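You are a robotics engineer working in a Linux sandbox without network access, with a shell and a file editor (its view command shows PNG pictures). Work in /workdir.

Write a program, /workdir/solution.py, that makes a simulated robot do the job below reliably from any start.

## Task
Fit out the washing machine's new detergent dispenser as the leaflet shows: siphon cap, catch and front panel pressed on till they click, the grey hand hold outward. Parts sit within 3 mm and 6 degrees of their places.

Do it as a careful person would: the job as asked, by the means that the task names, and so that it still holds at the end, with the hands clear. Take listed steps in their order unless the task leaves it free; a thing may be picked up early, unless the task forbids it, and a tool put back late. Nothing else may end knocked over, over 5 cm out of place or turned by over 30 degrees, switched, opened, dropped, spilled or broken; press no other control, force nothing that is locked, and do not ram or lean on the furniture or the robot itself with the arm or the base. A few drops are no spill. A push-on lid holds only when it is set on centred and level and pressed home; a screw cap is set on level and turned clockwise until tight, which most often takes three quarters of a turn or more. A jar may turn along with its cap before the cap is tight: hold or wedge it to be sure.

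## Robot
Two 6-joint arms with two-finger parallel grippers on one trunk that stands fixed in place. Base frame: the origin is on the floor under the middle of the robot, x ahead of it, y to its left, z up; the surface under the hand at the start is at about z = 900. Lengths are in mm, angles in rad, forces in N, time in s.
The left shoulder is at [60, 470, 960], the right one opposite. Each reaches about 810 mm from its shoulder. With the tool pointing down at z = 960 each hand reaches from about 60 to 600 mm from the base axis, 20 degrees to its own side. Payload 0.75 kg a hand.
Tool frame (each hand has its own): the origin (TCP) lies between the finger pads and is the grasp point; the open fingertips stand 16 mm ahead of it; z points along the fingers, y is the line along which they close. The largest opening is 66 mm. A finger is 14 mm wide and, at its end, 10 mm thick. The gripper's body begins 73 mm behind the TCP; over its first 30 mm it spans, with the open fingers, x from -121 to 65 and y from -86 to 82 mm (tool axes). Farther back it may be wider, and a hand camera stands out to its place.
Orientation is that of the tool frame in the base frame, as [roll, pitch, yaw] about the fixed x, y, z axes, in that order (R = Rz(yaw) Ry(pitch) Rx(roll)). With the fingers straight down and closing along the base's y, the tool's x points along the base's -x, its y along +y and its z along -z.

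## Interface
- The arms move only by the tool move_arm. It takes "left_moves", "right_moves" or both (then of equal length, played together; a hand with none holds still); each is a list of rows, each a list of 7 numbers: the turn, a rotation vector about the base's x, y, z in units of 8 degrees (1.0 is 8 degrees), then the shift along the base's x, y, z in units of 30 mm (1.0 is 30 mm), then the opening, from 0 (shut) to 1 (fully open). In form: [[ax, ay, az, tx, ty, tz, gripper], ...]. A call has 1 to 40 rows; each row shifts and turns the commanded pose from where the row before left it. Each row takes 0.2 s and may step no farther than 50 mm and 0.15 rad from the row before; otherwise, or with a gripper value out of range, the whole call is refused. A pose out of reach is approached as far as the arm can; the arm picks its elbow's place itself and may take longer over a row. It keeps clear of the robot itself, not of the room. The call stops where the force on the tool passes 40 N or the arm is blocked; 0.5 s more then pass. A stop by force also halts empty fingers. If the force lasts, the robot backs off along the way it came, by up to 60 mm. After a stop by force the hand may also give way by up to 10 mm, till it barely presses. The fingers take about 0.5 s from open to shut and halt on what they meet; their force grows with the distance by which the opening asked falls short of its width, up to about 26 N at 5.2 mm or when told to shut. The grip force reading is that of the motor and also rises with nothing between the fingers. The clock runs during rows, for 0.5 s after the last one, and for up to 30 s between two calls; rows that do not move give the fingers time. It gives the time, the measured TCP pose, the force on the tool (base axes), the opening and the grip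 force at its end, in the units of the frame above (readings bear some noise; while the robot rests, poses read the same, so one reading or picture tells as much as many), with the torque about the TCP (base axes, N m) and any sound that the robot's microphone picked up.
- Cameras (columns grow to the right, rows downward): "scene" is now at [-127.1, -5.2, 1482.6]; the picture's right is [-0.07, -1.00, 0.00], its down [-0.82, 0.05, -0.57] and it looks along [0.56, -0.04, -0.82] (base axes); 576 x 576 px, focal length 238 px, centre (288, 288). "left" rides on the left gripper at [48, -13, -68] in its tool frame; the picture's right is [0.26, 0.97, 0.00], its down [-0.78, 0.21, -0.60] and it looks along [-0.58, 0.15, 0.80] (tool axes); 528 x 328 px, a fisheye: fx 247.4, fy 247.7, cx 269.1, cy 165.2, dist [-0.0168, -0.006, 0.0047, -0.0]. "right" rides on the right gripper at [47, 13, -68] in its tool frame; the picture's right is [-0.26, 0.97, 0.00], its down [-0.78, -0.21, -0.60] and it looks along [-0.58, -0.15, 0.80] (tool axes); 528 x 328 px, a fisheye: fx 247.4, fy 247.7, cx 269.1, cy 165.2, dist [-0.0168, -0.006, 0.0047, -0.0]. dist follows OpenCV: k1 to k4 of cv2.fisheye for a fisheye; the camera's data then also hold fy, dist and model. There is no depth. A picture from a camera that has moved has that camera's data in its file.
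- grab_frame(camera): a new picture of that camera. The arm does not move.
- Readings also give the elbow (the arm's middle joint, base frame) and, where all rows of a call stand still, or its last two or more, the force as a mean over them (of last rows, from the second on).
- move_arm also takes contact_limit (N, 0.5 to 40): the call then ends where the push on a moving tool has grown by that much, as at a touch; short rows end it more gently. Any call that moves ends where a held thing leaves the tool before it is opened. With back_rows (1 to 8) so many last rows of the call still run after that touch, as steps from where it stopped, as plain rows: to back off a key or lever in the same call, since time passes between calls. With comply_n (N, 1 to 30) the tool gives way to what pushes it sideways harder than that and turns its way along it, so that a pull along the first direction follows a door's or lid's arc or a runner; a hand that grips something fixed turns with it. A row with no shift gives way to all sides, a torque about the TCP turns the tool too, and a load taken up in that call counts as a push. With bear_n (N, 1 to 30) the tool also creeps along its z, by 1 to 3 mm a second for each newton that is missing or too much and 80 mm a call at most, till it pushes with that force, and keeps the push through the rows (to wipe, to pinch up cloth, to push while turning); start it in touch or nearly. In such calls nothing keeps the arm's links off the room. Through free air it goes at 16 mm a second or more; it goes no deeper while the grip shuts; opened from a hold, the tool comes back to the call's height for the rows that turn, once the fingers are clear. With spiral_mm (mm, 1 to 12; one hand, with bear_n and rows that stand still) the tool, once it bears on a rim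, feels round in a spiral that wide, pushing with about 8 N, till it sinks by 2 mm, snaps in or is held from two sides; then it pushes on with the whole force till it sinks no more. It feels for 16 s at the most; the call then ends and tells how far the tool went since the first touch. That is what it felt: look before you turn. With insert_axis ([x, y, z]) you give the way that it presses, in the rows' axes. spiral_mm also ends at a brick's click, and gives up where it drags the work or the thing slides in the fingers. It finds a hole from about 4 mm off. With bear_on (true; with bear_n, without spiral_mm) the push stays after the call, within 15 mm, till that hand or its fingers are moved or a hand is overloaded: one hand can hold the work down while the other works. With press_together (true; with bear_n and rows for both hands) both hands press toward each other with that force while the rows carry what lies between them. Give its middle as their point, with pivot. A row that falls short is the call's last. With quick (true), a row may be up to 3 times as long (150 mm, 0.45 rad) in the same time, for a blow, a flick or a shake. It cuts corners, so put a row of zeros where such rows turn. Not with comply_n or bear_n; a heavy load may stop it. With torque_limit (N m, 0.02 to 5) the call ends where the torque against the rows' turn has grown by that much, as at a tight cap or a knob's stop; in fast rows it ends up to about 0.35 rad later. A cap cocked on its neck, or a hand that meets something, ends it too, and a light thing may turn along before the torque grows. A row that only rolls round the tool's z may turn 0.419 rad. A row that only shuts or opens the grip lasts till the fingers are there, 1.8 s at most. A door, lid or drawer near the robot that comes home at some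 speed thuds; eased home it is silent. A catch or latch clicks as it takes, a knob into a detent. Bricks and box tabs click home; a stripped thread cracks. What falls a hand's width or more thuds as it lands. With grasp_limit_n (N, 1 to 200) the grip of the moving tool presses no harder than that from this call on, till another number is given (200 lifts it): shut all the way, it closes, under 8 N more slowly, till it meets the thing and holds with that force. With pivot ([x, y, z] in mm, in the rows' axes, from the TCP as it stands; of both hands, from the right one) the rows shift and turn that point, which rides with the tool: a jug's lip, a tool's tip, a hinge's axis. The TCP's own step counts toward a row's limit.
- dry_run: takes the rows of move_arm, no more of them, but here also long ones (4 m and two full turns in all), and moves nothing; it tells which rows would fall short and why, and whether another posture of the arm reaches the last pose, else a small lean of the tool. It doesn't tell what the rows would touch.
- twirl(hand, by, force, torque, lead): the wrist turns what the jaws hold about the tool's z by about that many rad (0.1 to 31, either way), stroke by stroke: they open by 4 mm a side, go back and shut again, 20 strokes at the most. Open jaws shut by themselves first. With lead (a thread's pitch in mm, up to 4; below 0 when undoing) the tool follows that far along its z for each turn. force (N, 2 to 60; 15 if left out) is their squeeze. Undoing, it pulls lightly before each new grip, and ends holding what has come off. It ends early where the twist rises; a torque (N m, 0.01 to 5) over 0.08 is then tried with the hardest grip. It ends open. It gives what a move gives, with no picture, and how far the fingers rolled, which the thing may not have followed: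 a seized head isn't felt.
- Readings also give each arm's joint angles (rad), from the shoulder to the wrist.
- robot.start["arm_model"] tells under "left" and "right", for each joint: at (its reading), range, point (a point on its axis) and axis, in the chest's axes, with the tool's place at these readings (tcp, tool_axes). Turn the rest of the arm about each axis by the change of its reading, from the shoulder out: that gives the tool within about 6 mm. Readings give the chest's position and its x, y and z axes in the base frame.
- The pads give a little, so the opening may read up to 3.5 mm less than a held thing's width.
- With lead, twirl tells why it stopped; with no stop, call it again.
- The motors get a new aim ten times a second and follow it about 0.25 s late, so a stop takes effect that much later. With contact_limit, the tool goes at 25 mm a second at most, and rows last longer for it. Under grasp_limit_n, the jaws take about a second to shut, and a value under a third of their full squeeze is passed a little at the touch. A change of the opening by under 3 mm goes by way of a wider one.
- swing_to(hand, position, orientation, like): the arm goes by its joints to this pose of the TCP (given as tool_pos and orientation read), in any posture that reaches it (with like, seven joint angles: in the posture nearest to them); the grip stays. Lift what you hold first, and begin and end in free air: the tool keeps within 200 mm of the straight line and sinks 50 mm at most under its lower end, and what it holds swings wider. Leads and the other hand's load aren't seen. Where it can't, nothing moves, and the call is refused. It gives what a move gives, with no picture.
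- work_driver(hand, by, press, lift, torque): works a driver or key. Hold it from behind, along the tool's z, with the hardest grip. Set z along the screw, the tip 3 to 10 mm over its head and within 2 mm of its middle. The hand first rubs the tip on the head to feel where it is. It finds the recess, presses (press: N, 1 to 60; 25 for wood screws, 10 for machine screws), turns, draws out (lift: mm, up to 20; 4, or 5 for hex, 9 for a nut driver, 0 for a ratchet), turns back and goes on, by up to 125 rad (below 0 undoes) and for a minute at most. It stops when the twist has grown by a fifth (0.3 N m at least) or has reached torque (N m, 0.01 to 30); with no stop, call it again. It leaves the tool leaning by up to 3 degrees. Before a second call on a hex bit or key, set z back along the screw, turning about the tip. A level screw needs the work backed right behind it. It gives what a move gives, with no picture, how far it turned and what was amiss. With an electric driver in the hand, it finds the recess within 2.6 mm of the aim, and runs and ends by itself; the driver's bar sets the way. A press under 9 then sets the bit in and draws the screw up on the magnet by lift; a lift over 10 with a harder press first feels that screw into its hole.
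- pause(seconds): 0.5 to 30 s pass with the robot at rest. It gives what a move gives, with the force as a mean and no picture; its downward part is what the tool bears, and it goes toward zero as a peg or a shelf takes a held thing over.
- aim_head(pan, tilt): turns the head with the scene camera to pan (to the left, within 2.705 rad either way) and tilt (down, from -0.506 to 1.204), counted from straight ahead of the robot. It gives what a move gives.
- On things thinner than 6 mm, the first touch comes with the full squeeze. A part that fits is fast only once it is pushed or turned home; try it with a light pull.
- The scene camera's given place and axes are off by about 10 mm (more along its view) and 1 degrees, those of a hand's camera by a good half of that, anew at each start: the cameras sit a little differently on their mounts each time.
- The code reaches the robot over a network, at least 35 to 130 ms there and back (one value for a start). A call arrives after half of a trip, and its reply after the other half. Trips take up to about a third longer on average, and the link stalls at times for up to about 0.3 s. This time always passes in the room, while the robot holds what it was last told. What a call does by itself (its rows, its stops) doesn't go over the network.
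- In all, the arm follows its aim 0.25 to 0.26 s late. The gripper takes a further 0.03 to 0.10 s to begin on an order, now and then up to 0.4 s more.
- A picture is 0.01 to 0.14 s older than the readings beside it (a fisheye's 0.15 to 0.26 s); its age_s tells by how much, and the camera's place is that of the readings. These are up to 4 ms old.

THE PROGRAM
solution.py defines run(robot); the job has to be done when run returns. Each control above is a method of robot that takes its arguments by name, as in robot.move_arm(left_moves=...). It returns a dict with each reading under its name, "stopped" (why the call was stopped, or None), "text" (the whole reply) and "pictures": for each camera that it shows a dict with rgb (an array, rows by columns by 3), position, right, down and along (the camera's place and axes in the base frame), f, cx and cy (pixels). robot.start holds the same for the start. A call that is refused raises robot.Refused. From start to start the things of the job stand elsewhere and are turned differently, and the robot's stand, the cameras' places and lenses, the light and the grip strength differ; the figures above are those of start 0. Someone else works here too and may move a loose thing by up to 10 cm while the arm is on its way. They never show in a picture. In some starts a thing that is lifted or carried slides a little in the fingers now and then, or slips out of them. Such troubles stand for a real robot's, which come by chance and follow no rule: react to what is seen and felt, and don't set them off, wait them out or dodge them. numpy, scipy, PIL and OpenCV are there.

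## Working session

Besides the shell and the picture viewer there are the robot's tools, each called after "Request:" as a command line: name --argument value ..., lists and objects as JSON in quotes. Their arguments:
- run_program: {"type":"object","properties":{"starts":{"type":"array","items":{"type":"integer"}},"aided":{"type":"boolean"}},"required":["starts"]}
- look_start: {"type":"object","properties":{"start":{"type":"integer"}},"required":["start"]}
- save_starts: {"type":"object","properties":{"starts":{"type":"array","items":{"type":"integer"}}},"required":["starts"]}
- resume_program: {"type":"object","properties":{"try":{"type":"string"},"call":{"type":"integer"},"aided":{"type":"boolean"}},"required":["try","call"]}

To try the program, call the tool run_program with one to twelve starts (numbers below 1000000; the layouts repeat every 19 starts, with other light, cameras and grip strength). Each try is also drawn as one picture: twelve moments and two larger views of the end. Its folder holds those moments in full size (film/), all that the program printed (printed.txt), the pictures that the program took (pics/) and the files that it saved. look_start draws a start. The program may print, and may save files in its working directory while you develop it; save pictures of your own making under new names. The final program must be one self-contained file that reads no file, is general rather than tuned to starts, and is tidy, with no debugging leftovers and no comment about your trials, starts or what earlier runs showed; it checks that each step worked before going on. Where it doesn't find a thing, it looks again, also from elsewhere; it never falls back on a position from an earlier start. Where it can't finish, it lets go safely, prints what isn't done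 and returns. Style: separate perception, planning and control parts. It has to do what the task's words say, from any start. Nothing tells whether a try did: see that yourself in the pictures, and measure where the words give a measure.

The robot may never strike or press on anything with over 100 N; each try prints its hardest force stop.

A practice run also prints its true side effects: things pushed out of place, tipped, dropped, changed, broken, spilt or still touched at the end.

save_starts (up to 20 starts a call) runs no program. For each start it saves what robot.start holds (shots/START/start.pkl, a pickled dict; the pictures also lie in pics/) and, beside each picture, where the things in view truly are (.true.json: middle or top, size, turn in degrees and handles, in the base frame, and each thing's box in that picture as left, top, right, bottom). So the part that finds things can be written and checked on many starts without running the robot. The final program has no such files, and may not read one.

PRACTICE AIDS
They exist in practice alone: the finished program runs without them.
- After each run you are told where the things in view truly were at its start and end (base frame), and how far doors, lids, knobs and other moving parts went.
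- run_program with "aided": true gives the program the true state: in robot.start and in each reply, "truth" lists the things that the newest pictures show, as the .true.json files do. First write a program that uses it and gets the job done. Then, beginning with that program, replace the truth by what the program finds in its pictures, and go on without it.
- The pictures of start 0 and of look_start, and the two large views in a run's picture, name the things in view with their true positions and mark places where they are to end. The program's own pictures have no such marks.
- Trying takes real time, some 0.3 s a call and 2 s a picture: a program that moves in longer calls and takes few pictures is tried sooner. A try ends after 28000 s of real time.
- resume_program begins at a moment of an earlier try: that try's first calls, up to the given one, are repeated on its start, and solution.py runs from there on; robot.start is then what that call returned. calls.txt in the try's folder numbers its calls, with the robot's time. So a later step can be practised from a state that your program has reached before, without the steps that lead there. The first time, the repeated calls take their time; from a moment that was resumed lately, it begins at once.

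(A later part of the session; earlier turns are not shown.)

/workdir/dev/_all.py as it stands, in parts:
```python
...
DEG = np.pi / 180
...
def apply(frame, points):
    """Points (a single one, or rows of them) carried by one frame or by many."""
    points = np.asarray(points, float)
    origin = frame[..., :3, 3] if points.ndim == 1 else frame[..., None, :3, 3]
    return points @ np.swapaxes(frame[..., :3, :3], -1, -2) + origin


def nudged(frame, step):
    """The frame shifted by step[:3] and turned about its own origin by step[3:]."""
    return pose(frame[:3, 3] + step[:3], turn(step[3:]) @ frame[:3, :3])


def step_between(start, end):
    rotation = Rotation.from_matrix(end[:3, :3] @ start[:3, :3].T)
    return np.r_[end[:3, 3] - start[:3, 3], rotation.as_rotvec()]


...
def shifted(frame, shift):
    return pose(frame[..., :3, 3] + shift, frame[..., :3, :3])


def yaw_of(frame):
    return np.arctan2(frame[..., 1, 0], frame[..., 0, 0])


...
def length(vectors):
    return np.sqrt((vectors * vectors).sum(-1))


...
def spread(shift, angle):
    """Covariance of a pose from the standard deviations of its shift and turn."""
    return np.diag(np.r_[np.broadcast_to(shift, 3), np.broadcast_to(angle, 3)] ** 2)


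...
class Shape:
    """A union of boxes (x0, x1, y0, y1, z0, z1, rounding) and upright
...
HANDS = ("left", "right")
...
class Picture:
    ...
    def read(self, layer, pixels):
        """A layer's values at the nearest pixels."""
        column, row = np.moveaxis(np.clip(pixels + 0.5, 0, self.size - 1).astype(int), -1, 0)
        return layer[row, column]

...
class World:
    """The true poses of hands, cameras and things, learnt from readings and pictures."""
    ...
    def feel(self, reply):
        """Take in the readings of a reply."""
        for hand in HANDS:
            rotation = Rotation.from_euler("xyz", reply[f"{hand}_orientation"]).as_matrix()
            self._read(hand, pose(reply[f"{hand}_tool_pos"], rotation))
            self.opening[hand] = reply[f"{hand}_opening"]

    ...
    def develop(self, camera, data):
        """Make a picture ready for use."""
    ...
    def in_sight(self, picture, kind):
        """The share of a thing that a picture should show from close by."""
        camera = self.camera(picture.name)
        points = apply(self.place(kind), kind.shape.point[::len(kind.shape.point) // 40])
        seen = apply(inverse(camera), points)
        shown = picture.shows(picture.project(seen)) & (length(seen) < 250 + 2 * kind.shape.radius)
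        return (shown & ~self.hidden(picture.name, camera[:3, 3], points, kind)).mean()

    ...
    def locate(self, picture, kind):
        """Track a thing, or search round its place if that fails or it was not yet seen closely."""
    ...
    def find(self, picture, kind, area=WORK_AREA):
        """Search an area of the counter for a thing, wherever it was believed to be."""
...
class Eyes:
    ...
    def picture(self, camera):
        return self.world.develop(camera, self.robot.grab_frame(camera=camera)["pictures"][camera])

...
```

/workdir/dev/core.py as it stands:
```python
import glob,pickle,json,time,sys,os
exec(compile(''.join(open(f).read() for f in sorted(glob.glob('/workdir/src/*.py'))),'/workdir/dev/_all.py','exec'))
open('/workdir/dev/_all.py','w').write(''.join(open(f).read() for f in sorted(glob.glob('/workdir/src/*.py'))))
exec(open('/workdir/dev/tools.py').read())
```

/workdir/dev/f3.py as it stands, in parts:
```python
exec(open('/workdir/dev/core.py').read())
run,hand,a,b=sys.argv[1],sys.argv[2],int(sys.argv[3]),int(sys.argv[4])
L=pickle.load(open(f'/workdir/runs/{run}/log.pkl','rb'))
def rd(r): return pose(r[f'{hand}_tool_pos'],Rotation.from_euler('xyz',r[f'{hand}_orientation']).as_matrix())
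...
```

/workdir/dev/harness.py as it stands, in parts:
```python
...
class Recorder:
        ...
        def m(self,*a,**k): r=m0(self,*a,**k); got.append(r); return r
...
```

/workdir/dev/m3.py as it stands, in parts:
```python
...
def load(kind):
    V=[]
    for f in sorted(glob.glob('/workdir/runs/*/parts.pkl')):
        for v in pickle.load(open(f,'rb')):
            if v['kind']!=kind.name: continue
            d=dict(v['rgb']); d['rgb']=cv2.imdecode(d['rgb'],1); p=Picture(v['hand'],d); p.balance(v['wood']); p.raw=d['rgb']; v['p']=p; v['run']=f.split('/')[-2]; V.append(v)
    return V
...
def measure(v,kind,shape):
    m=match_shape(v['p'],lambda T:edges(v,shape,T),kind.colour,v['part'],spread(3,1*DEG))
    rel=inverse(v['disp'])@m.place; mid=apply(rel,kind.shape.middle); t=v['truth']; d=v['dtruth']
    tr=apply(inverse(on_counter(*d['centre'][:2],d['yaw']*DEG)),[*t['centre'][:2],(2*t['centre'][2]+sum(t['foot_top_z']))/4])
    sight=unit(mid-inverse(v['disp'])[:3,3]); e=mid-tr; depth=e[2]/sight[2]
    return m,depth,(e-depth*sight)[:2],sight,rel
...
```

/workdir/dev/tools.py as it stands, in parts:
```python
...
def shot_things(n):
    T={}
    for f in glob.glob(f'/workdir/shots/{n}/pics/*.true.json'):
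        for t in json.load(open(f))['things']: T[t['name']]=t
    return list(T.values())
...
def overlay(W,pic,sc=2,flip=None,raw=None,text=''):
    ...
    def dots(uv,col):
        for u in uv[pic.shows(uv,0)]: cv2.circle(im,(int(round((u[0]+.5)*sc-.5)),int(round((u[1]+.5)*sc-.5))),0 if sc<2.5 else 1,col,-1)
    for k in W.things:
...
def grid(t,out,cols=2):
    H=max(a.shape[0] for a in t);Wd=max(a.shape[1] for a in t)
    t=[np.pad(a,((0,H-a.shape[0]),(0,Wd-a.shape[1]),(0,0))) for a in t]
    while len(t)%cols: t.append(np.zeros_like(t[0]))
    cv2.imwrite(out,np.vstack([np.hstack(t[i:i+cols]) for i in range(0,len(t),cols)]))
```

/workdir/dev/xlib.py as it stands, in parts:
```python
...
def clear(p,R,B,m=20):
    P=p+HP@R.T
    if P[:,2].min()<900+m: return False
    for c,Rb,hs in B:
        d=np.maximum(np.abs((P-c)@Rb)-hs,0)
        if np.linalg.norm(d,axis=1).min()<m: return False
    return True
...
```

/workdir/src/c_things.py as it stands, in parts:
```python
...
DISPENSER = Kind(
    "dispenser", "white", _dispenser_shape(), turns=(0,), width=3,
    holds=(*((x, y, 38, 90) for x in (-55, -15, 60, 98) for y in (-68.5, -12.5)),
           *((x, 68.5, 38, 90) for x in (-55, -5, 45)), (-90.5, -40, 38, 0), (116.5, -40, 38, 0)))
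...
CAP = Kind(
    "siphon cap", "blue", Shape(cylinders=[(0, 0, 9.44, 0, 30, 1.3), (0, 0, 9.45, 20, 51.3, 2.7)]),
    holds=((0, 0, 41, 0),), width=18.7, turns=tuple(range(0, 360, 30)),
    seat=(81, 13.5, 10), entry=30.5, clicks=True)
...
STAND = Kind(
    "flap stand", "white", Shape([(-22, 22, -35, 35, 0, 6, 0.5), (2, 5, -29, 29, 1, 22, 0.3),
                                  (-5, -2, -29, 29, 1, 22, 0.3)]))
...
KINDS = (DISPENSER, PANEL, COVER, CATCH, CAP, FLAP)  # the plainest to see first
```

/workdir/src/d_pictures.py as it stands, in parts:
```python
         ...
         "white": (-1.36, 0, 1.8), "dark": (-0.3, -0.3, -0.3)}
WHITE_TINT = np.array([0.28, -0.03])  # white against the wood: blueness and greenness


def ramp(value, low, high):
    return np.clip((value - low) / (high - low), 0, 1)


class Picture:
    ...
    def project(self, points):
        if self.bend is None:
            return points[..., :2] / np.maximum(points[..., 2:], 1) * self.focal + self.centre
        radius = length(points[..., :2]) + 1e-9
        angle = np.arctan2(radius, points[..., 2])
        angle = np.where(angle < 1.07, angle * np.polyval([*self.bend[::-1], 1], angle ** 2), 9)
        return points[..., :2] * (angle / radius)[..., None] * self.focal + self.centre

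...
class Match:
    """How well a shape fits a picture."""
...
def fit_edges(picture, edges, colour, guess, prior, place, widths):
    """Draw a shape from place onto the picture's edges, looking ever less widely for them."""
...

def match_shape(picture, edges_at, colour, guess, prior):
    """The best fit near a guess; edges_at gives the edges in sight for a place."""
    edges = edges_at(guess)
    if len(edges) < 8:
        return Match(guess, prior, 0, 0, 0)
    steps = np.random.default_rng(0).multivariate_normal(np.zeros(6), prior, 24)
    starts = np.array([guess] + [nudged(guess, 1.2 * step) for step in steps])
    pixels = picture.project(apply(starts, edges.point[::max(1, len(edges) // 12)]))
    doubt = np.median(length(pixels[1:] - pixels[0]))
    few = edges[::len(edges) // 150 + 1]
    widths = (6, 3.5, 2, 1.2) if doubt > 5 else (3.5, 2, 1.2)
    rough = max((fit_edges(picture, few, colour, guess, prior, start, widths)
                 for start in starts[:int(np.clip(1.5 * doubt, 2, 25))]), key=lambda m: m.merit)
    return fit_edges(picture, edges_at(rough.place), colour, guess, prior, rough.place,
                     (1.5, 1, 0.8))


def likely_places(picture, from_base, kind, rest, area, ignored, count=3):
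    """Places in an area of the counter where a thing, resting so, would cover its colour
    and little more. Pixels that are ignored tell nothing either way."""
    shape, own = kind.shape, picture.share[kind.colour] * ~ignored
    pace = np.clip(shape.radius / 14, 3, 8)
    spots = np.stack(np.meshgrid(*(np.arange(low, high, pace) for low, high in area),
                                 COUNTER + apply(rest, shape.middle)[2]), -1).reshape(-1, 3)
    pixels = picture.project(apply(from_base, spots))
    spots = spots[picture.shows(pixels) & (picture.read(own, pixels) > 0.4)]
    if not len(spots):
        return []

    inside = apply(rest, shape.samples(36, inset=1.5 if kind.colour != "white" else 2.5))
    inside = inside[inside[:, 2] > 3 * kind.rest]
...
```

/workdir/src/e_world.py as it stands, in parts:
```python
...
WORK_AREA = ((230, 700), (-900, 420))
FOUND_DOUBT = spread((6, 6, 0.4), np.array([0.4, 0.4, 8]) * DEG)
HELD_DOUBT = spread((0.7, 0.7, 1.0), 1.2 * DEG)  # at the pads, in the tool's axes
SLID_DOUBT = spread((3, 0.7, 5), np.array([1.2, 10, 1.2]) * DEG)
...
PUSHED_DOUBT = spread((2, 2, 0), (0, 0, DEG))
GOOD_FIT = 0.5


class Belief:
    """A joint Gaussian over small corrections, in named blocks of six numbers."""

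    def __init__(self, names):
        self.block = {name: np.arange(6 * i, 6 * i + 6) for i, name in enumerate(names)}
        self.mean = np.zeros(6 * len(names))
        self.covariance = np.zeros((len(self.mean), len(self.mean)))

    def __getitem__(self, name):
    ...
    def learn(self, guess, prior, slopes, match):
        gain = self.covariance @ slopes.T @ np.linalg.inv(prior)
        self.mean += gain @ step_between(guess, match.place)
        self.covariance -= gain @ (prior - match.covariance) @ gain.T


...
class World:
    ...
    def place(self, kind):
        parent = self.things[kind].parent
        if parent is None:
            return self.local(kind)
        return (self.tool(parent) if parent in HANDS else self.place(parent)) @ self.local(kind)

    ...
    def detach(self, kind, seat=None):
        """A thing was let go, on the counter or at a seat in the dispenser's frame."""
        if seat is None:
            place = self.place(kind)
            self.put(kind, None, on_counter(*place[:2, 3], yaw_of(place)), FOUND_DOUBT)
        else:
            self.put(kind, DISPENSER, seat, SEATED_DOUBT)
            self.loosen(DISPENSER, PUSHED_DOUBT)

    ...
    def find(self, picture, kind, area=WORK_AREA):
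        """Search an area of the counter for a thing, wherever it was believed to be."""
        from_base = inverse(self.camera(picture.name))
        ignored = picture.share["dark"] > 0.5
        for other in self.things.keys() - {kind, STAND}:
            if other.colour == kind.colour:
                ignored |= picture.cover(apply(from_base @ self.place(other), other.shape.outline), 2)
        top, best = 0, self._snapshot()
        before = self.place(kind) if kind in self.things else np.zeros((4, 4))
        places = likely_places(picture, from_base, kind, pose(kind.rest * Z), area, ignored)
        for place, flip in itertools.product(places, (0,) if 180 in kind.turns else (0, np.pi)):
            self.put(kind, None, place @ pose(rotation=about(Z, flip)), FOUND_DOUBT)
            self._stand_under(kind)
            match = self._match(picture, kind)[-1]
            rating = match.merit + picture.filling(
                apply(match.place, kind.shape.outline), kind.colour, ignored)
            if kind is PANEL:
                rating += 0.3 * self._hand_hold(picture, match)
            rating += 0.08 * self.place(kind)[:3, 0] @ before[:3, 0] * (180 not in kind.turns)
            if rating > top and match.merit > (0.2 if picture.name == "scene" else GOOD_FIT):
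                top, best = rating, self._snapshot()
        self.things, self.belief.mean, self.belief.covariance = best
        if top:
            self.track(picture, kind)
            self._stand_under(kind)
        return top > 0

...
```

```bash
cd /workdir && cat > dev/m6.py <<'E'
exec(open('/workdir/dev/m3.py').read().split("if __name__")[0])
V=load(CAP); V=V[:7]+V[7:32:4]+V[32:]
for c in ([(0,0,9.5,0,51,2.5)],[(0,0,9.6,0,51,2.5)],[(0,0,9.6,0,52,3)],[(0,0,9.5,0,30,1.5),(0,0,9.65,20,51,3.2)]):
    sh=Shape(cylinders=c); R=np.array([[m.quality,d,*s] for m,d,s,_,_ in (measure(v,CAP,sh) for v in V)]); print(c,R.mean(0),R.std(0))
E
python3 dev/m6.py; python3 dev/replay.py 014_start1 -p 150,156,157 -b 60,0,460,328 -s 1.7 -c 2 | tail -22 | cut -c1-170
```

```text
[(0, 0, 9.5, 0, 51, 2.5)] [ 0.68 -2.42 -0.3  -0.05] [0.08 0.59 0.44 0.7 ]
[(0, 0, 9.6, 0, 51, 2.5)] [ 0.68 -1.91 -0.33 -0.05] [0.08 0.63 0.45 0.71]
[(0, 0, 9.6, 0, 52, 3)] [ 0.68 -1.06 -0.13 -0.02] [0.08 0.61 0.45 0.73]
[(0, 0, 9.5, 0, 30, 1.5), (0, 0, 9.65, 20, 51, 3.2)] [ 0.69 -2.34 -0.45 -0.07] [0.08 0.64 0.45 0.8 ]
[134 t=248] # MOVE cover right fits [-32. 13.1] 180 lean 12
[137 t=254] see r cover ok q=0.91 s=2 n=201 d=171 err [1.4 -1.7 -0.2 0.1]
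[139 t=256] see r cover ok q=0.92 s=2 n=214 d=130 err [1.1 -1.8 -0.3 0.2]
[143 t=260] see r cover ok q=0.89 s=2 n=165 d=105 err [1.3 -1.8 -0.3 0.2]
[144 t=262] # closed 9.0 32.8
[146 t=264] see r cover ok q=0.91 s=0 n=149 d=105 err [0.8 -2.8 -0.6 -0. ]
[148 t=268] see r cover ok q=0.88 s=0 n=148 d=105 err [3.4 -1.1 -1. -0. ] rel [28.6 2.3 -1.3 0.5]
[148 t=268] see r dispe NO q=0.27 s=1 n=181 d=163 err [-25.2 -3.4 0.3 -0.5]
[150 t=270] see r cover ok q=0.89 s=1 n=147 d=105 err [3.3 -0.7 -1.5 -0.4] rel [28.6 2.6 -1.8 0.1]
[150 t=270] see r dispe NO q=0.18 s=1 n=172 d=145 err [-25.2 -3.4 0.3 -0.5]
[150 t=270] # miss [1.8 0.4]
[152 t=272] see r cover ok q=0.86 s=1 n=146 d=105 err [2.6 -1.4 -1.2 -0.6] rel [27.8 2. -1.5 -0. ]
[152 t=272] see r dispe NO q=0.18 s=2 n=168 d=137 err [-25.2 -3.4 0.3 -0.5]
[152 t=272] # miss [0.8 0.3]
[152 t=272] # aligned [0.5 0.7 19.5 -0.2 0. 0.3] F [-3.1 -4.4 2. ] 9.0
[153 t=273] # rise 15.5 [-0.8 0.3 16.7 0.2 0.2 -0.1] F [2.4 2.8 5.7] 9.0
[154 t=275] # rise 11.5 [0.5 -0.7 10.1 0.2 0. 0.3] F [3.2 4.7 6.4] 9.0
[155 t=276] # rise 7.5 [0.2 -0.3 6.8 -0.1 -0.1 -0.1] F [-5.8 -7.2 0. ] 9.0
[156 t=276] see r cover ok q=0.65 s=4 n=167 d=97 err [2.6 -4.5 6.2 -1.2] rel [28.8 -1.2 5.9 -0.7] step [0.2 3.4 -7.3 -0. -0.3 0.7]
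[156 t=276] see r dispe NO q=0.28 s=3 n=167 d=126 err [-26.2 -3.4 0.3 -0.5]
[156 t=276] # seen [3.7 -0.1 13.5 -0.5 -0.9 -0.2] F [-5.8 -7.2 0. ] 9.0
[156 t=276] # JAM cover
```

View /workdir/view/a.png

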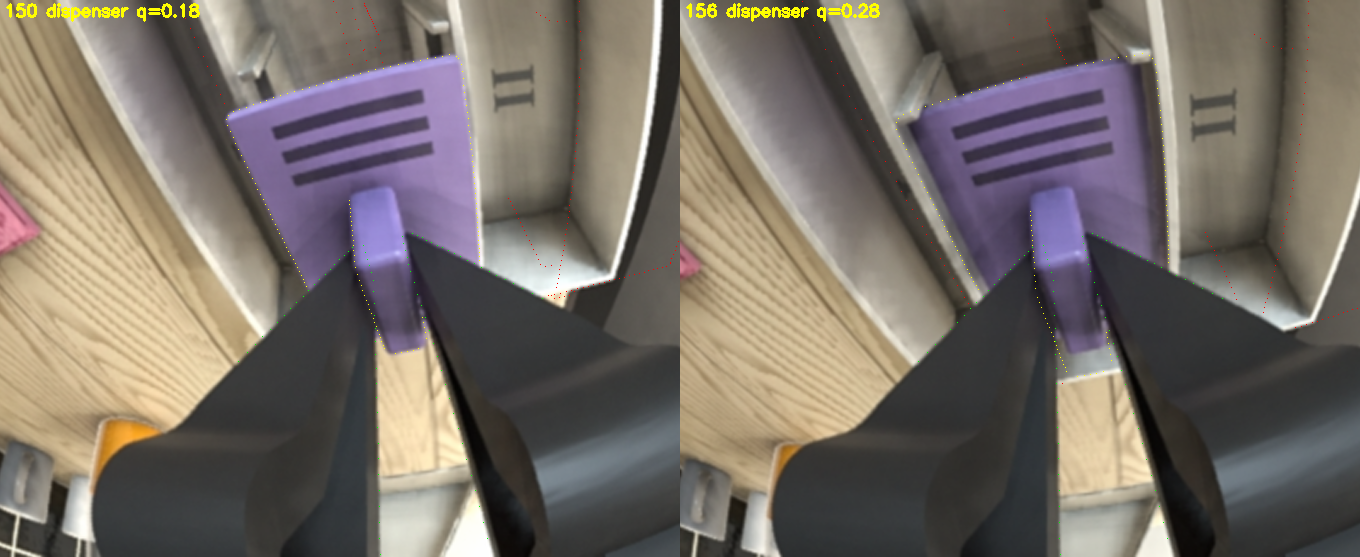

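```bash
cd /workdir && sed -i 's/Shape(cylinders=\[(0, 0, 9.44, 0, 30, 1.3), (0, 0, 9.45, 20, 51.3, 2.7)\])/Shape(cylinders=[(0, 0, 9.6, 0, 52.3, 3)])/' src/c_things.py && python3 dev/replay.py 014_start1 -l 150 > /tmp/r.txt; grep -n "dispe" /tmp/r.txt | cut -c1-150 | head -24; grep "dispe" runs/014_start1/log.txt | cut -c1-150 | head -20
```

```text
1:[4 t=12] see s dispe ok q=0.92 s=4 n=305 d=776 err [-11.4 -17.2 0. -0.8]
7:[6 t=24] see l dispe ok q=0.57 s=12 n=628 d=201 err [23.6 -6.8 -0. 1.7] step [-11.9 -18.9 -6.9 -1.4 6.8 -7.1]
16:[12 t=48] see s dispe NO q=0.41 s=4 n=236 d=807 err [23.6 -6.8 -0. 1.7]
38:[53 t=117] # MOVE dispenser left [368. -120.] -90 lean 24
39:[57 t=127] see l dispe ok q=0.66 s=8 n=615 d=218 err [21.6 -4.8 -0. 0.9] step [-0.5 2.1 -5.3 -0.5 -0. -0.5]
40:[59 t=128] see l dispe ok q=0.65 s=10 n=593 d=188 err [20.8 -3.4 0. 1.4] step [0.8 0.3 -3.5 0.1 0.1 -0.3]
41:[64 t=133] see l dispe ok q=0.61 s=8 n=541 d=170 err [21.3 -2.9 0. 1.4] step [2. 2. 0.4 -0.8 0. -0.3]
43:[70 t=146] see l dispe ok q=0.93 s=19 n=403 d=178 err [13.5 2.8 0.2 -0.2] step [0.7 0.5 -13.7 -1.7 -1.2 -0.9]
51:[84 t=173] see r dispe ok q=0.95 s=16 n=405 d=202 err [2.3 -0.4 0.2 -0.6] step [1.6 13.9 10.1 0.3 -0.2 -1.1]
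53:[86 t=175] see r dispe ok q=0.93 s=0 n=410 d=190 err [2.1 -0.3 0.2 -0.6]
56:[89 t=178] see r dispe ok q=0.94 s=0 n=381 d=180 err [2.1 -0.3 0.2 -0.6]
59:[92 t=181] see r dispe ok q=0.93 s=0 n=389 d=180 err [2. -0.4 0.2 -0.6]
62:[96 t=185] see r dispe ok q=0.94 s=1 n=373 d=179 err [1.9 -0.4 0.2 -0.6]
69:[100 t=190] see r dispe ok q=0.94 s=0 n=346 d=168 err [1.9 -0.4 0.2 -0.6]
72:[105 t=199] see r dispe ok q=0.94 s=0 n=346 d=163 err [0.7 0.1 0.2 -0.4]
82:[118 t=228] see r dispe ok q=0.89 s=0 n=433 d=231 err [-0.2 -0.6 0.1 -0.5]
84:[121 t=231] see r dispe ok q=0.89 s=0 n=382 d=212 err [-0.3 -0.7 0.1 -0.5]
87:[123 t=232] see r dispe ok q=0.88 s=0 n=372 d=206 err [-0.3 -0.7 0.1 -0.5]
90:[125 t=234] see r dispe ok q=0.87 s=0 n=367 d=204 err [-0.3 -0.6 0.1 -0.5]
97:[129 t=239] see r dispe ok q=0.88 s=0 n=336 d=195 err [0.7 -0.7 0.1 -0.5]
101:[134 t=248] see r dispe ok q=0.88 s=0 n=366 d=202 err [0.6 -0.5 0.1 -0.5]
111:[148 t=268] see r dispe ok q=0.94 s=0 n=147 d=160 err [0.2 -0.1 0.1 -0.4]
113:[150 t=270] see r dispe ok q=0.90 s=1 n=162 d=142 err [0.1 -0.3 0.1 -0.5]
[4 t=12] see s dispe ok q=0.92 s=10 n=302 d=774 err [14.5 -11. 0. -0.5] step [-8. 8. -44.9 0.4 0. -0.1]
[6 t=24] see l dispe ok q=0.56 s=7 n=555 d=194 err [20. -8.7 -0. 1. ]
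[12 t=48] see s dispe ok q=0.92 s=2 n=247 d=775 err [16.5 -11.8 0. -0.4]
[53 t=117] MOVE dispenser left  [368. -120.] -90 lean 24
[57 t=127] see l dispe ok q=0.76 s=6 n=612 d=214 err [13.3 -6.8 0. -0.4]
[59 t=128] see l dispe ok q=0.77 s=3 n=579 d=186 err [12.9 -6.7 0. -0.3]
[64 t=133] see l dispe ok q=0.74 s=5 n=495 d=166 err [12.9 -6.5 0. -0.3]
[70 t=146] see l dispe ok q=0.93 s=9 n=405 d=177 err [5.9 -1.4 0.1 -1.4] step [0.8 0.9 -7.8 -1.7 -0.4 0.2]
[84 t=173] see r dispe ok q=0.95 s=4 n=407 d=201 err [6.8 -2.1 0.1 -1.1]
[86 t=175] see r dispe ok q=0.94 s=0 n=402 d=190 err [6.7 -2.2 0.1 -1. ]
[89 t=178] see r dispe ok q=0.94 s=0 n=382 d=180 err [6.7 -2.2 0.1 -1. ]
[92 t=181] see r dispe ok q=0.93 s=0 n=387 d=179 err [6.8 -2.3 0.1 -1. ]
[96 t=185] see r dispe ok q=0.94 s=1 n=375 d=178 err [6.7 -2.3 0.1 -1. ]
[100 t=190] see r dispe ok q=0.94 s=0 n=347 d=167 err [6.7 -2.3 0.1 -1. ]
[105 t=199] see r dispe ok q=0.93 s=1 n=353 d=162 err [5.9 -2.3 0.1 -0.9]
[118 t=228] see r dispe ok q=0.89 s=1 n=429 d=230 err [6.1 -3.2 0. -0.9]
[121 t=231] see r dispe ok q=0.89 s=0 n=392 d=212 err [6.1 -3.3 0. -0.9]
[123 t=232] see r dispe ok q=0.89 s=0 n=371 d=206 err [6.1 -3.4 0. -0.9]
[125 t=234] see r dispe ok q=0.87 s=0 n=366 d=203 err [6.1 -3.3 0. -0.9]
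[129 t=239] see r dispe ok q=0.89 s=0 n=348 d=195 err [7. -3.4 0. -0.9]
```

```bash
cd /workdir && python3 dev/replay.py 014_start1 -p 6,57,64,70 -b 0,0,528,328 -s 1.6 -c 2 | head -12 | cut -c1-170
```

```text
[4 t=12] see s dispe ok q=0.92 s=4 n=305 d=776 err [-11.4 -17.2 0. -0.8]
[4 t=12] see s front ok q=0.90 s=0 n=75 d=792 err [-13.9 -18.5 -0.2 -0.8]
[4 t=12] see s cover ok q=0.86 s=1 n=42 d=782 err [-13.3 -18.1 -0.2 -0.1]
[4 t=12] see s catch ok q=0.74 s=0 n=16 d=919 err [-17.7 -21.4 0.2 8. ]
[4 t=12] see s sipho ok q=0.82 s=0 n=18 d=854 err [-18.3 -19.2 0.2 0. ]
[4 t=12] see s flap ok q=0.69 s=1 n=20 d=800 err [-16.3 -17. 0. 1.7]
[6 t=24] see l dispe ok q=0.57 s=12 n=628 d=201 err [23.6 -6.8 -0. 1.7] step [-11.9 -18.9 -6.9 -1.4 6.8 -7.1]
[8 t=33] see r front ok q=0.92 s=0 n=219 d=222 err [-3.2 4.5 -0.1 1.5]
[8 t=33] see r flap ok q=0.87 s=1 n=89 d=212 err [0.8 4.5 -0.1 1. ]
[10 t=41] see r front ok q=0.93 s=0 n=234 d=230 err [-3. 4.8 -0.1 1.3]
[10 t=41] see r cover ok q=0.88 s=0 n=136 d=250 err [-3.5 5.9 -0.2 1.4]
[10 t=41] see r sipho ok q=0.85 s=0 n=61 d=271 err [-1.2 6.1 0.2 0. ]Traceback (most recent call last):
  File "/workdir/dev/replay.py", line 32, in <module>
    r=getattr(W,name)(*a,**k)
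  File "/workdir/dev/_all.py", line 2026, in g
    try: r=f(self,*a,**k)
           ~^^^^^^^^^^^^^
  File "/workdir/dev/_all.py", line 972, in locate
    if thing.seen and self.track(picture, kind):
                      ~~~~~~~~~~^^^^^^^^^^^^^^^
  File "/workdir/dev/_all.py", line 2026, in g
    try: r=f(self,*a,**k)
           ~^^^^^^^^^^^^^
  File "/workdir/dev/_all.py", line 2017, in track
    say(f'see {picture.name[0]} {kind.name[:5]} {"ok" if ok else "NO"} q={ma.quality:.2f} s={ma.surprise:.0f} n={ma.count} d={length(ma.place[:3,3]):.0f}',*([] if e is None else ['err',e]),*(['step',step_between(g,ma.place)*K6] if ma.surprise>8 or self.things[kind].anchor is not A0 else []))
    ~~~^^^^^^^^^^^^^^^^^^^^^^^^^^^^^^^^^^^^^^^^^^^^^^^^^^^^^^^^^^^^^^^^^^^^^^^^^^^^^^^^^^^^^^^^^^^^^^^^^^^^^^^^^^^^^^^^^^^^^^^^^^^^^^^^^^^^^^^^^^^^^^^^^^^^^^^^^^^^^^^^^^^^^^^^^^^^^^^^^^^^^^^^^^^^^^^^^^^^^^^^^^^^^^^^^^^^^^^^^^^^^^^^^^^^^^^^^^^^^^^^^^^^^^^^^^^^^^^^^^^^^^^^^^^^^^^^^^^^^^^^^^^^^
  File "/workdir/dev/_all.py", line 1998, in say
    print(f"[{REC.n} t={REC.last['time_s']:.0f}]",text,file=OUT,flush=True)
    ~~~~~^^^^^^^^^^^^^^^^^^^^^^^^^^^^^^^^^^^^^^^^^^^^^^^^^^^^^^^^^^^^^^^^^^
BrokenPipeError: [Errno 32] Broken pipe
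Exception ignored on flushing sys.stdout:
BrokenPipeError: [Errno 32] Broken pipe
```

View /workdir/view/a.png

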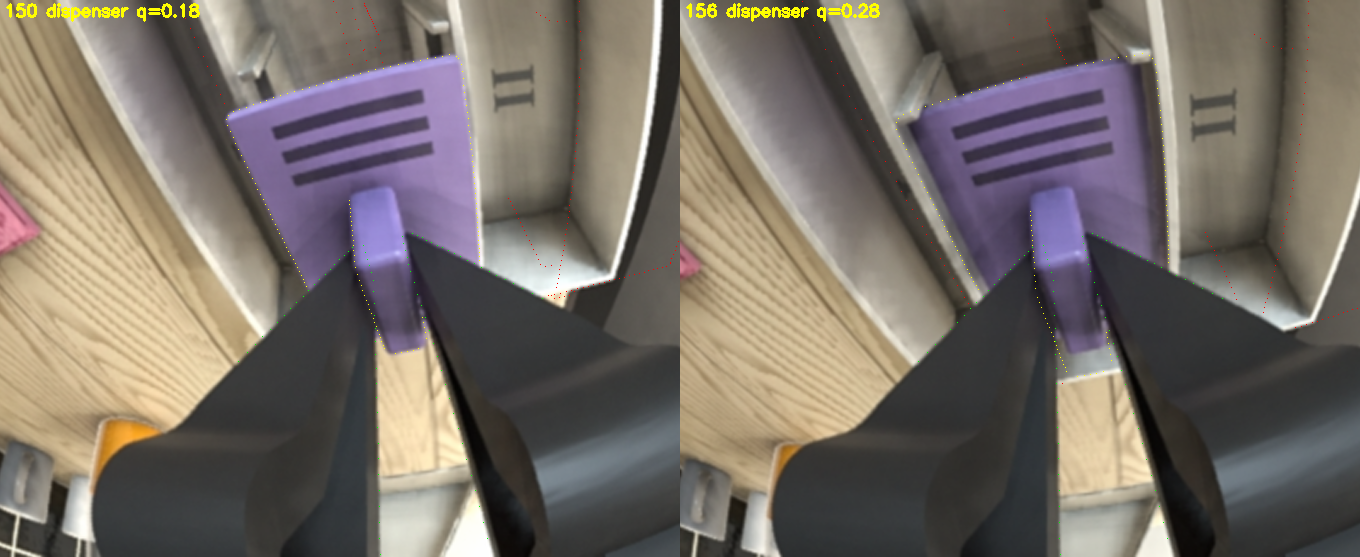

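```bash
cd /workdir && sed -i 's/0 if sc<2.5 else 1,col/0 if sc<1.5 else 1,col/' dev/tools.py && python3 dev/replay.py 014_start1 -p 6,64 -b 60,0,500,328 -s 1.6 -c 2 > /tmp/r.txt
```

```text
(no output)
```

View /workdir/view/a.png

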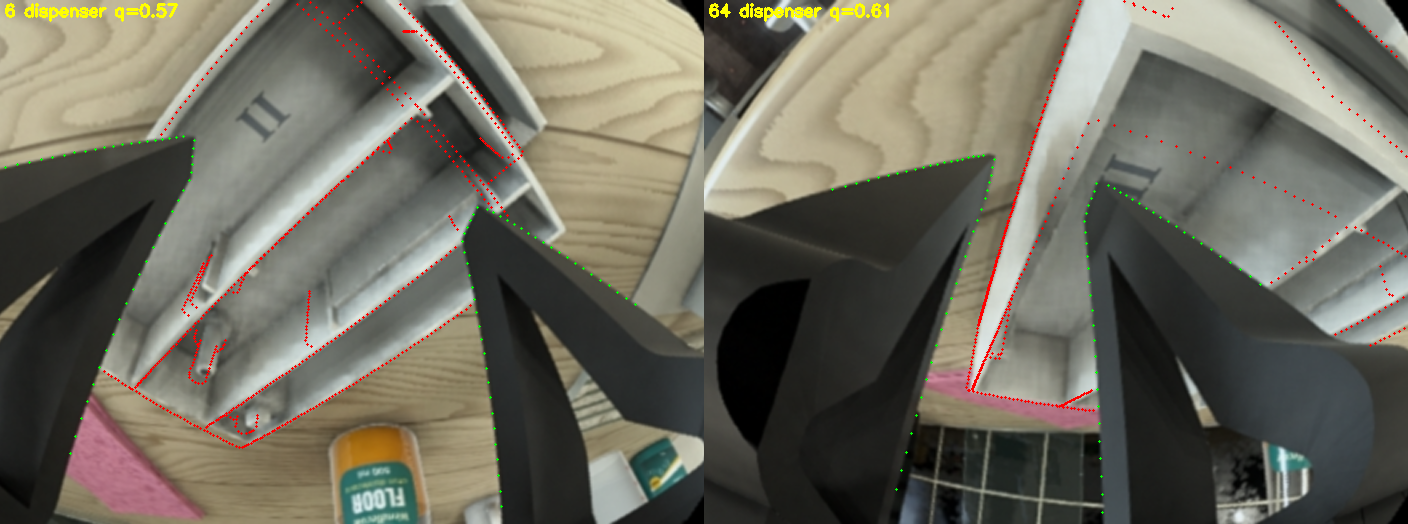

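```bash
cd /workdir && cat > dev/bench.sh <<'E'
#!/bin/bash
# bench.sh TAG LAST runs...: replays, one file per run
tag=$1; last=$2; shift; shift; mkdir -p /tmp/b
dev/par.sh "python3 dev/replay.py {} -l $last > /tmp/b/$tag.{}.txt 2>&1" "$@"
E
chmod +x dev/bench.sh; cat dev/par.sh; R=$(ls runs | grep -E "^(00[7-9]|01[0-4])"); time dev/bench.sh old 14 $R; for r in $R; do echo $r $(grep -E "see [lr] dispe" /tmp/b/old.$r.txt | sed -E 's/.*dispe (..) q=([0-9.]+) s=([0-9]+).*err \[([^]]*)\].*/\1 \2 s\3 (\4);/'); done
```

```text
#!/bin/bash
# par.sh "command with {}" items...
export OMP_NUM_THREADS=1 OPENBLAS_NUM_THREADS=1
c="$1"; shift; printf '%s\n' "$@" | xargs -P2 -I{} bash -c "$c"
007_start0
007_start1
007_start10
007_start11
007_start13
007_start14
007_start17
007_start18
007_start2
007_start5
007_start7
007_start9
008_start1
009_start20
009_start36
010_start1 ok 0.75 s19 (11. 7.2 -0. -1. );
011_start29 ok 0.91 s8 (4.2 9.3 -0. 5.6); ok 0.85 s5 (2.6 8.1 -0. 3.8); ok 0.87 s1 (2.1 8.7 -0. 3.4); ok 0.88 s1 (2.5 8.4 -0. 3.2); ok 0.89 s1 (2.5 8.3 -0. 3.2);
011_start8 ok 0.91 s7 (6.9 2.4 0. 0.5); ok 0.89 s2 (8.7 1.7 0. 0.9); ok 0.89 s1 (9.1 1.2 0. 1. ); ok 0.93 s2 (9.5 0.9 0. 1.2); ok 0.91 s1 (9.6 0.8 0. 1.1);
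012_start1 ok 0.89 s22 (17.9 9.5 -0. -0.3);
013_start1
014_start0 ok 0.93 s10 (-8.1 -7.3 -0. 0.7);
014_start1 ok 0.57 s12 (23.6 -6.8 -0. 1.7);
real	1m15.094s
user	2m9.488s
sys	0m4.015s
```

```bash
cd /workdir && tail -3 /tmp/b/old.007_start5.txt; ls runs/007_start5 runs/013_start1; python3 - <<'E'
import pickle
L=pickle.load(open('/workdir/runs/007_start5/log.pkl','rb'))
print([(n,x[0],x[1].get('camera','')) for n,x in enumerate(L)])
E
grep -v "see s" runs/007_start5/log.txt | cut -c1-140 | head -30
```

```text
    L=pickle.load(open(RUN+'/log.pkl','rb')); EV=pickle.load(open(RUN+'/events.pkl','rb'))
                                                             ~~~~^^^^^^^^^^^^^^^^^^^^^^^^
FileNotFoundError: [Errno 2] No such file or directory: '/workdir/runs/007_start5/events.pkl'
runs/007_start5:
calls.txt
film
film.png
log.pkl
log.txt
pics
printed.txt
solution.py
survey.pkl

runs/013_start1:
calls.txt
events.pkl
film
film.png
log.pkl
log.txt
out.pkl
pics
printed.txt
solution.py
[(0, 'start', ''), (1, 'move_arm', ''), (2, 'move_arm', ''), (3, 'aim_head', ''), (4, 'grab_frame', 'scene'), (5, 'move_arm', ''), (6, 'grab_frame', 'left'), (7, 'move_arm', ''), (8, 'grab_frame', 'left'), (9, 'move_arm', ''), (10, 'grab_frame', 'right'), (11, 'move_arm', ''), (12, 'grab_frame', 'right'), (13, 'move_arm', ''), (14, 'move_arm', '')]
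[4 t=12] edge 376.0 [dispenser, front panel, cover, catch, siphon cap, flap, flap stand]
[10 t=45]   see right front pan ok  q=0.64 s=4 n=212 d=283 step [-14.1  -6.5  -9.5   1.   -0.7  -1.5] err [ 4.8 13.6  0.   0.2]
[10 t=45]   see right catch     ok  q=0.70 s=1 n=62 d=240 step [-0.5 -1.1  1.  -0.2 -0.4  0.8] err [ 2.5 14.8 -0.1  0.6]
[10 t=45]   see right siphon ca ok  q=0.81 s=2 n=80 d=210 step [ 0.6 -0.8 -0.9 -0.4 -0.1  1. ] err [ 3.2 13.4  0.   0. ]
[12 t=55]   see right cover     ok  q=0.82 s=8 n=143 d=215 step [-6.4  3.9  3.7 -0.8  1.  -0.6] err [ 5.2 10.5 -0.1  1.2]
[12 t=55]   see right catch     ok  q=0.70 s=1 n=33 d=240 step [-1.3  0.1  1.4 -0.1 -0.2 -0.2] err [ 3.2 12.4 -0.1  1.6]
[12 t=55]   see right flap      ok  q=0.72 s=2 n=56 d=307 step [ 3.4  4.7  3.3 -0.1 -4.   5.5] err [ 3.  13.6  0.   1.4]
[12 t=55] edge 376.0
[12 t=55] dispenser 0 [ 1.7 12.3 -0.   1. ]
[12 t=55] front panel 1 [ 1.8 11.9  0.1  0.7]
[12 t=55] cover 1 [ 4.5 11.  -0.   1.2]
[12 t=55] catch 2 [ 2.5 12.1 -0.1  1.5]
[12 t=55] siphon cap 1 [ 2.  11.1  0.1  0. ]
[12 t=55] flap 1 [ 3.  13.6  0.   1.4]
```

```bash
cd /workdir && cat > dev/sv.py <<'E'
"""sv.py RUN [last] [draw]: the survey's looks, afresh."""
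exec(open('/workdir/dev/core.py').read())
run=sys.argv[1]; last=int(sys.argv[2]) if len(sys.argv)>2 else 13; DRAW=[int(x) for x in sys.argv[3].split(',')] if len(sys.argv)>3 else []
L=pickle.load(open(f'/workdir/runs/{run}/log.pkl','rb'))
def fat(r):
    r=dict(r)
    if 'pictures' in r: r['pictures']={c:{**p,'rgb':cv2.imdecode(p['rgb'],1)} for c,p in r['pictures'].items()}
    return r
S=fat(L[0][2]); W=World(S); out=[]; T=shot_things(int(run.split('start')[1])%19); ims=[]
for h in HANDS: W.develop(h,S['pictures'][h])
m0=World._match; got={}
def m(self,p,k): r=m0(self,p,k); got[k]=r[-1]; return r
World._match=m; t0=time.process_time()
for n,(name,k,r) in enumerate(L[:last+1]):
    if name in('move_arm','aim_head'): W.feel(r)
    if name!='grab_frame': continue
    c=k['camera']; pic=W.develop(c,fat(r)['pictures'][c])
    if c=='scene' and W.things: continue
    for kind in KINDS:
        got.clear()
        if kind not in W.things: ok=W.find(pic,kind)
        elif W.in_sight(pic,kind)>0.5: ok=W.locate(pic,kind)
        else: continue
        q=got[kind].quality if kind in got else 0
        if c!='scene' and (kind is DISPENSER or q<0.7 or not ok) or not ok: out.append(f'{n}{c[0]}:{kind.name[:3]}{"" if ok else " NO"} {q:.2f}/{got[kind].surprise if kind in got else 0:.0f}')
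    if n in DRAW: ims.append(overlay(W,pic,1.5,flip=False,text=str(n)))
print(run,'|'.join(out),'cpu',round(time.process_time()-t0))
if ims: grid(ims,'/workdir/view/a.png',2)
E
R=$(ls runs | grep -E "^(00[7-9]|01[0-4])" | grep -v 013); echo $R > dev/runs1.txt; time dev/par.sh "python3 dev/sv.py {}" $R | sort
```

```text
007_start0 6l:dis 0.68/5 cpu 21
007_start1 6l:dis 0.89/15|8r:sip NO 0.23/4 cpu 20
007_start10 6l:dis 0.89/10|6l:cov NO 0.37/18|10l:dis 0.92/8 cpu 21
007_start11 6l:dis 0.89/4|8r:dis 0.89/18 cpu 21
007_start13 6l:dis 0.89/0|8l:dis 0.94/9 cpu 20
007_start14 6l:dis 0.93/4 cpu 21
007_start17 6l:dis 0.90/4|8r:cat 0.53/0 cpu 19
007_start18 6l:dis 0.90/2|8r:dis 0.83/5 cpu 19
007_start2 6l:dis 0.90/5|8r:dis NO 0.20/7 cpu 22
007_start5 6l:dis 0.52/4|8l:dis 0.92/18 cpu 26
007_start7 6l:dis 0.92/1|10r:cat 0.66/16 cpu 19
007_start9 6l:dis 0.91/2 cpu 22
008_start1 6l:dis 0.73/11 cpu 20
009_start20 6l:dis 0.86/4 cpu 18
009_start36 6l:dis 0.92/2 cpu 20
010_start1 6l:dis 0.75/19 cpu 20
011_start29 6l:dis 0.91/8|10l:dis 0.87/1|12l:dis 0.88/2 cpu 10
011_start8 6l:dis 0.91/7|10l:dis 0.89/2|12l:dis 0.93/1 cpu 13
012_start1 6l:dis 0.89/22 cpu 21
014_start0 6l:dis 0.93/10 cpu 20
014_start1 6l:dis 0.57/12 cpu 20
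real	4m1.482s
user	7m35.752s
sys	0m5.611s
```

```bash
cd /workdir && python3 - <<'E'
s=open('src/d_pictures.py').read()
a=s.index("def match_shape("); b=s.index("def likely_places(")
s=s[:a]+'''def match_shape(picture, edges_at, colour, guess, prior):
    """The best fit near a guess; edges_at gives the edges in sight for a place."""
    def best_from(starts, edges, widths):
        few = edges[::len(edges) // 150 + 1]
        rough = max((fit_edges(picture, few, colour, guess, prior, start, widths)
                     for start in starts), key=lambda match: match.merit)
        edges = edges_at(rough.place)
        return fit_edges(picture, edges, colour, guess, prior, rough.place, (1.5, 1, 0.8)), edges

    edges = edges_at(guess)
    if len(edges) < 8:
        return Match(guess, prior, 0, 0, 0)
    steps = np.random.default_rng(0).multivariate_normal(np.zeros(6), prior, 24)
    starts = np.array([guess] + [nudged(guess, 1.2 * step) for step in steps])
    pixels = picture.project(apply(starts, edges.point[::max(1, len(edges) // 12)]))
    doubt = np.median(length(pixels[1:] - pixels[0]))
    widths = (6, 3.5, 2, 1.2) if doubt > 5 else (3.5, 2, 1.2)
    match, edges = best_from(starts[:int(np.clip(1.5 * doubt, 2, 25))], edges, widths)
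    # A fit may catch on the wrong one of some parallel edges, so try it shifted along them.
    while doubt > 4 and match.count and match.quality < SURE_FIT:
        hops = [shifted(match.place, axis * hop * np.sqrt(axis @ prior[:3, :3] @ axis))
                for axis in match.place[:3, :3].T for hop in (-1.8, -1.1, -0.5, 0.5, 1.1, 1.8)]
        other, edges = best_from(hops, edges, widths[-3:])
        if other.merit < match.merit + 0.02:
            break
        match = other
    return match


'''+s[b:]
s=s.replace('''WHITE_TINT = np.array([0.28, -0.03])  # white against the wood: blueness and greenness
''','''WHITE_TINT = np.array([0.28, -0.03])  # white against the wood: blueness and greenness
GOOD_FIT, SURE_FIT = 0.5, 0.82
''')
open('src/d_pictures.py','w').write(s)
s=open('src/e_world.py').read()
s=s.replace("GOOD_FIT = 0.5\n","")
s=s.replace('''        gain = self.covariance @ slopes.T @ np.linalg.inv(prior)
        self.mean += gain @ step_between(guess, match.place)
        self.covariance -= gain @ (prior - match.covariance) @ gain.T
''','''        """Go by a match. After a poor one, which may be wrong, part of the doubt stays."""
        gain = self.covariance @ slopes.T @ np.linalg.inv(prior)
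        trust = ramp(match.quality, 0.3, SURE_FIT)
        self.mean += gain @ step_between(guess, match.place)
        self.covariance -= trust * gain @ (prior - match.covariance) @ gain.T
''')
open('src/e_world.py','w').write(s)
E
time dev/par.sh "python3 dev/sv.py {}" 007_start0 007_start5 008_start1 010_start1 014_start1 007_start1 007_start10 007_start2 007_start17 007_start7| sort
```

```text
007_start0 6l:dis 0.95/8 cpu 28
007_start1 6l:dis 0.89/15|8r:sip NO 0.31/13 cpu 28
007_start10 6l:dis 0.89/10|10l:dis 0.92/8 cpu 30
007_start17 6l:dis 0.90/4 cpu 26
007_start2 6l:dis 0.90/5|8r:dis NO 0.21/9 cpu 35
007_start5 6l:dis 0.91/41|8l:dis NO 0.31/1 cpu 35
007_start7 6l:dis 0.92/1|10r:cat 0.67/1 cpu 25
008_start1 6l:dis 0.90/11 cpu 30
010_start1 6l:dis 0.89/16 cpu 27
014_start1 6l:dis 0.90/15 cpu 27
real	2m44.851s
user	5m12.812s
sys	0m2.506s
```

```bash
cd /workdir && (python3 dev/sv.py 007_start5 8 6,8 && cp view/a.png view/b1.png; python3 dev/sv.py 007_start1 8 8 && cp view/a.png view/b2.png; python3 dev/sv.py 007_start2 8 8 && cp view/a.png view/b3.png); python3 - <<'E'
import cv2,numpy as np
a,b,c=[cv2.imread(f'/workdir/view/b{i}.png') for i in (1,2,3)]
w=a.shape[1]//2
cv2.imwrite('/workdir/view/a.png',np.vstack([a,np.hstack([b[:,:w],c[:,:w]])]))
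E
```

```text
007_start5 6l:dis 0.91/41|8l:dis NO 0.31/1 cpu 24
007_start1 6l:dis 0.89/15|8r:sip NO 0.31/13 cpu 21
007_start2 6l:dis 0.90/5|8r:dis NO 0.21/9 cpu 29
```

View /workdir/view/a.png

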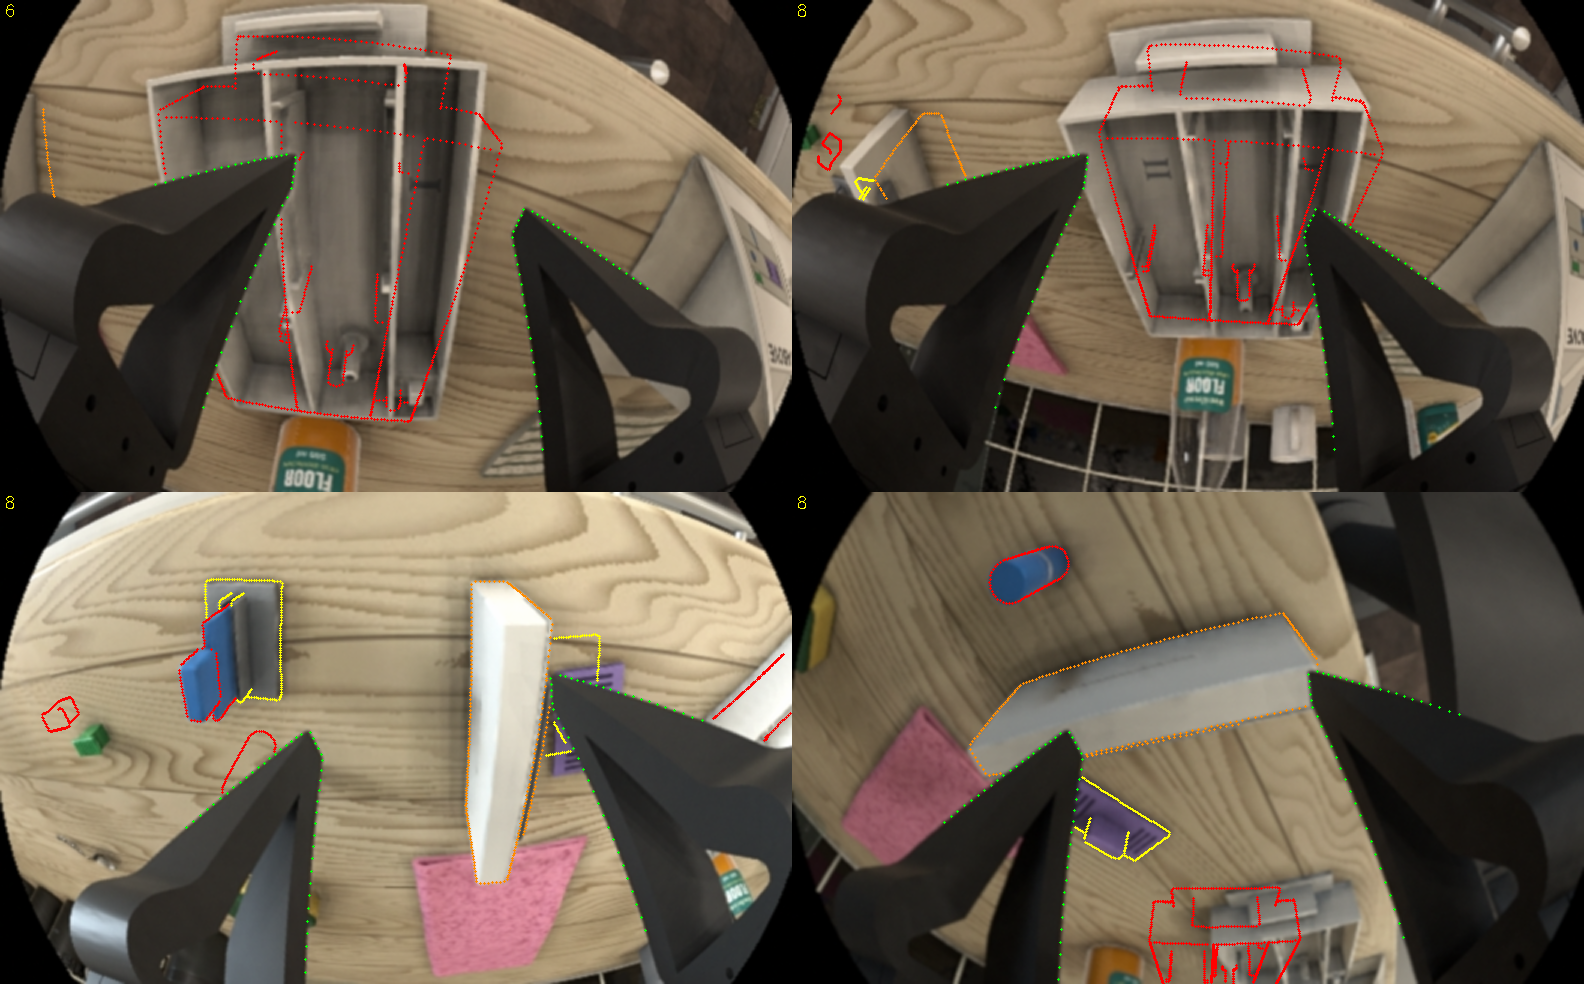

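```bash
cd /workdir && python3 - <<'E'
s=open('src/e_world.py').read()
s=s.replace("FOUND_DOUBT = spread((6, 6, 0.4), np.array([0.4, 0.4, 8]) * DEG)\n","")
s=s.replace('''class Belief:''','''def found_doubt(kind):
    """The doubt in the place of a thing that was just found or set down on the counter."""
    aside = 5 + kind.shape.radius / 12
    return spread((aside, aside, 0.4), np.array([0.4, 0.4, 8]) * DEG)


class Belief:''')
s=s.replace("yaw_of(place)), FOUND_DOUBT)\n        else","yaw_of(place)), found_doubt(kind))\n        else")
s=s.replace("flip)), FOUND_DOUBT)","flip)), found_doubt(kind))").replace("yaw_of(place)), FOUND_DOUBT)","yaw_of(place)), found_doubt(STAND))")
open('src/e_world.py','w').write(s)
E
grep -n FOUND_DOUBT src/*; time dev/par.sh "python3 dev/sv.py {}" 007_start5 012_start1 007_start11 007_start18| sort
```

```text
007_start11 6l:dis 0.89/2|8r:dis 0.90/5 cpu 31
007_start18 6l:dis 0.89/2|8r:dis 0.83/5 cpu 30
007_start5 6l:dis 0.91/15|8l:dis 0.92/4 cpu 31
012_start1 6l:dis 0.89/6 cpu 31
real	1m7.580s
user	2m10.571s
sys	0m0.926s
```

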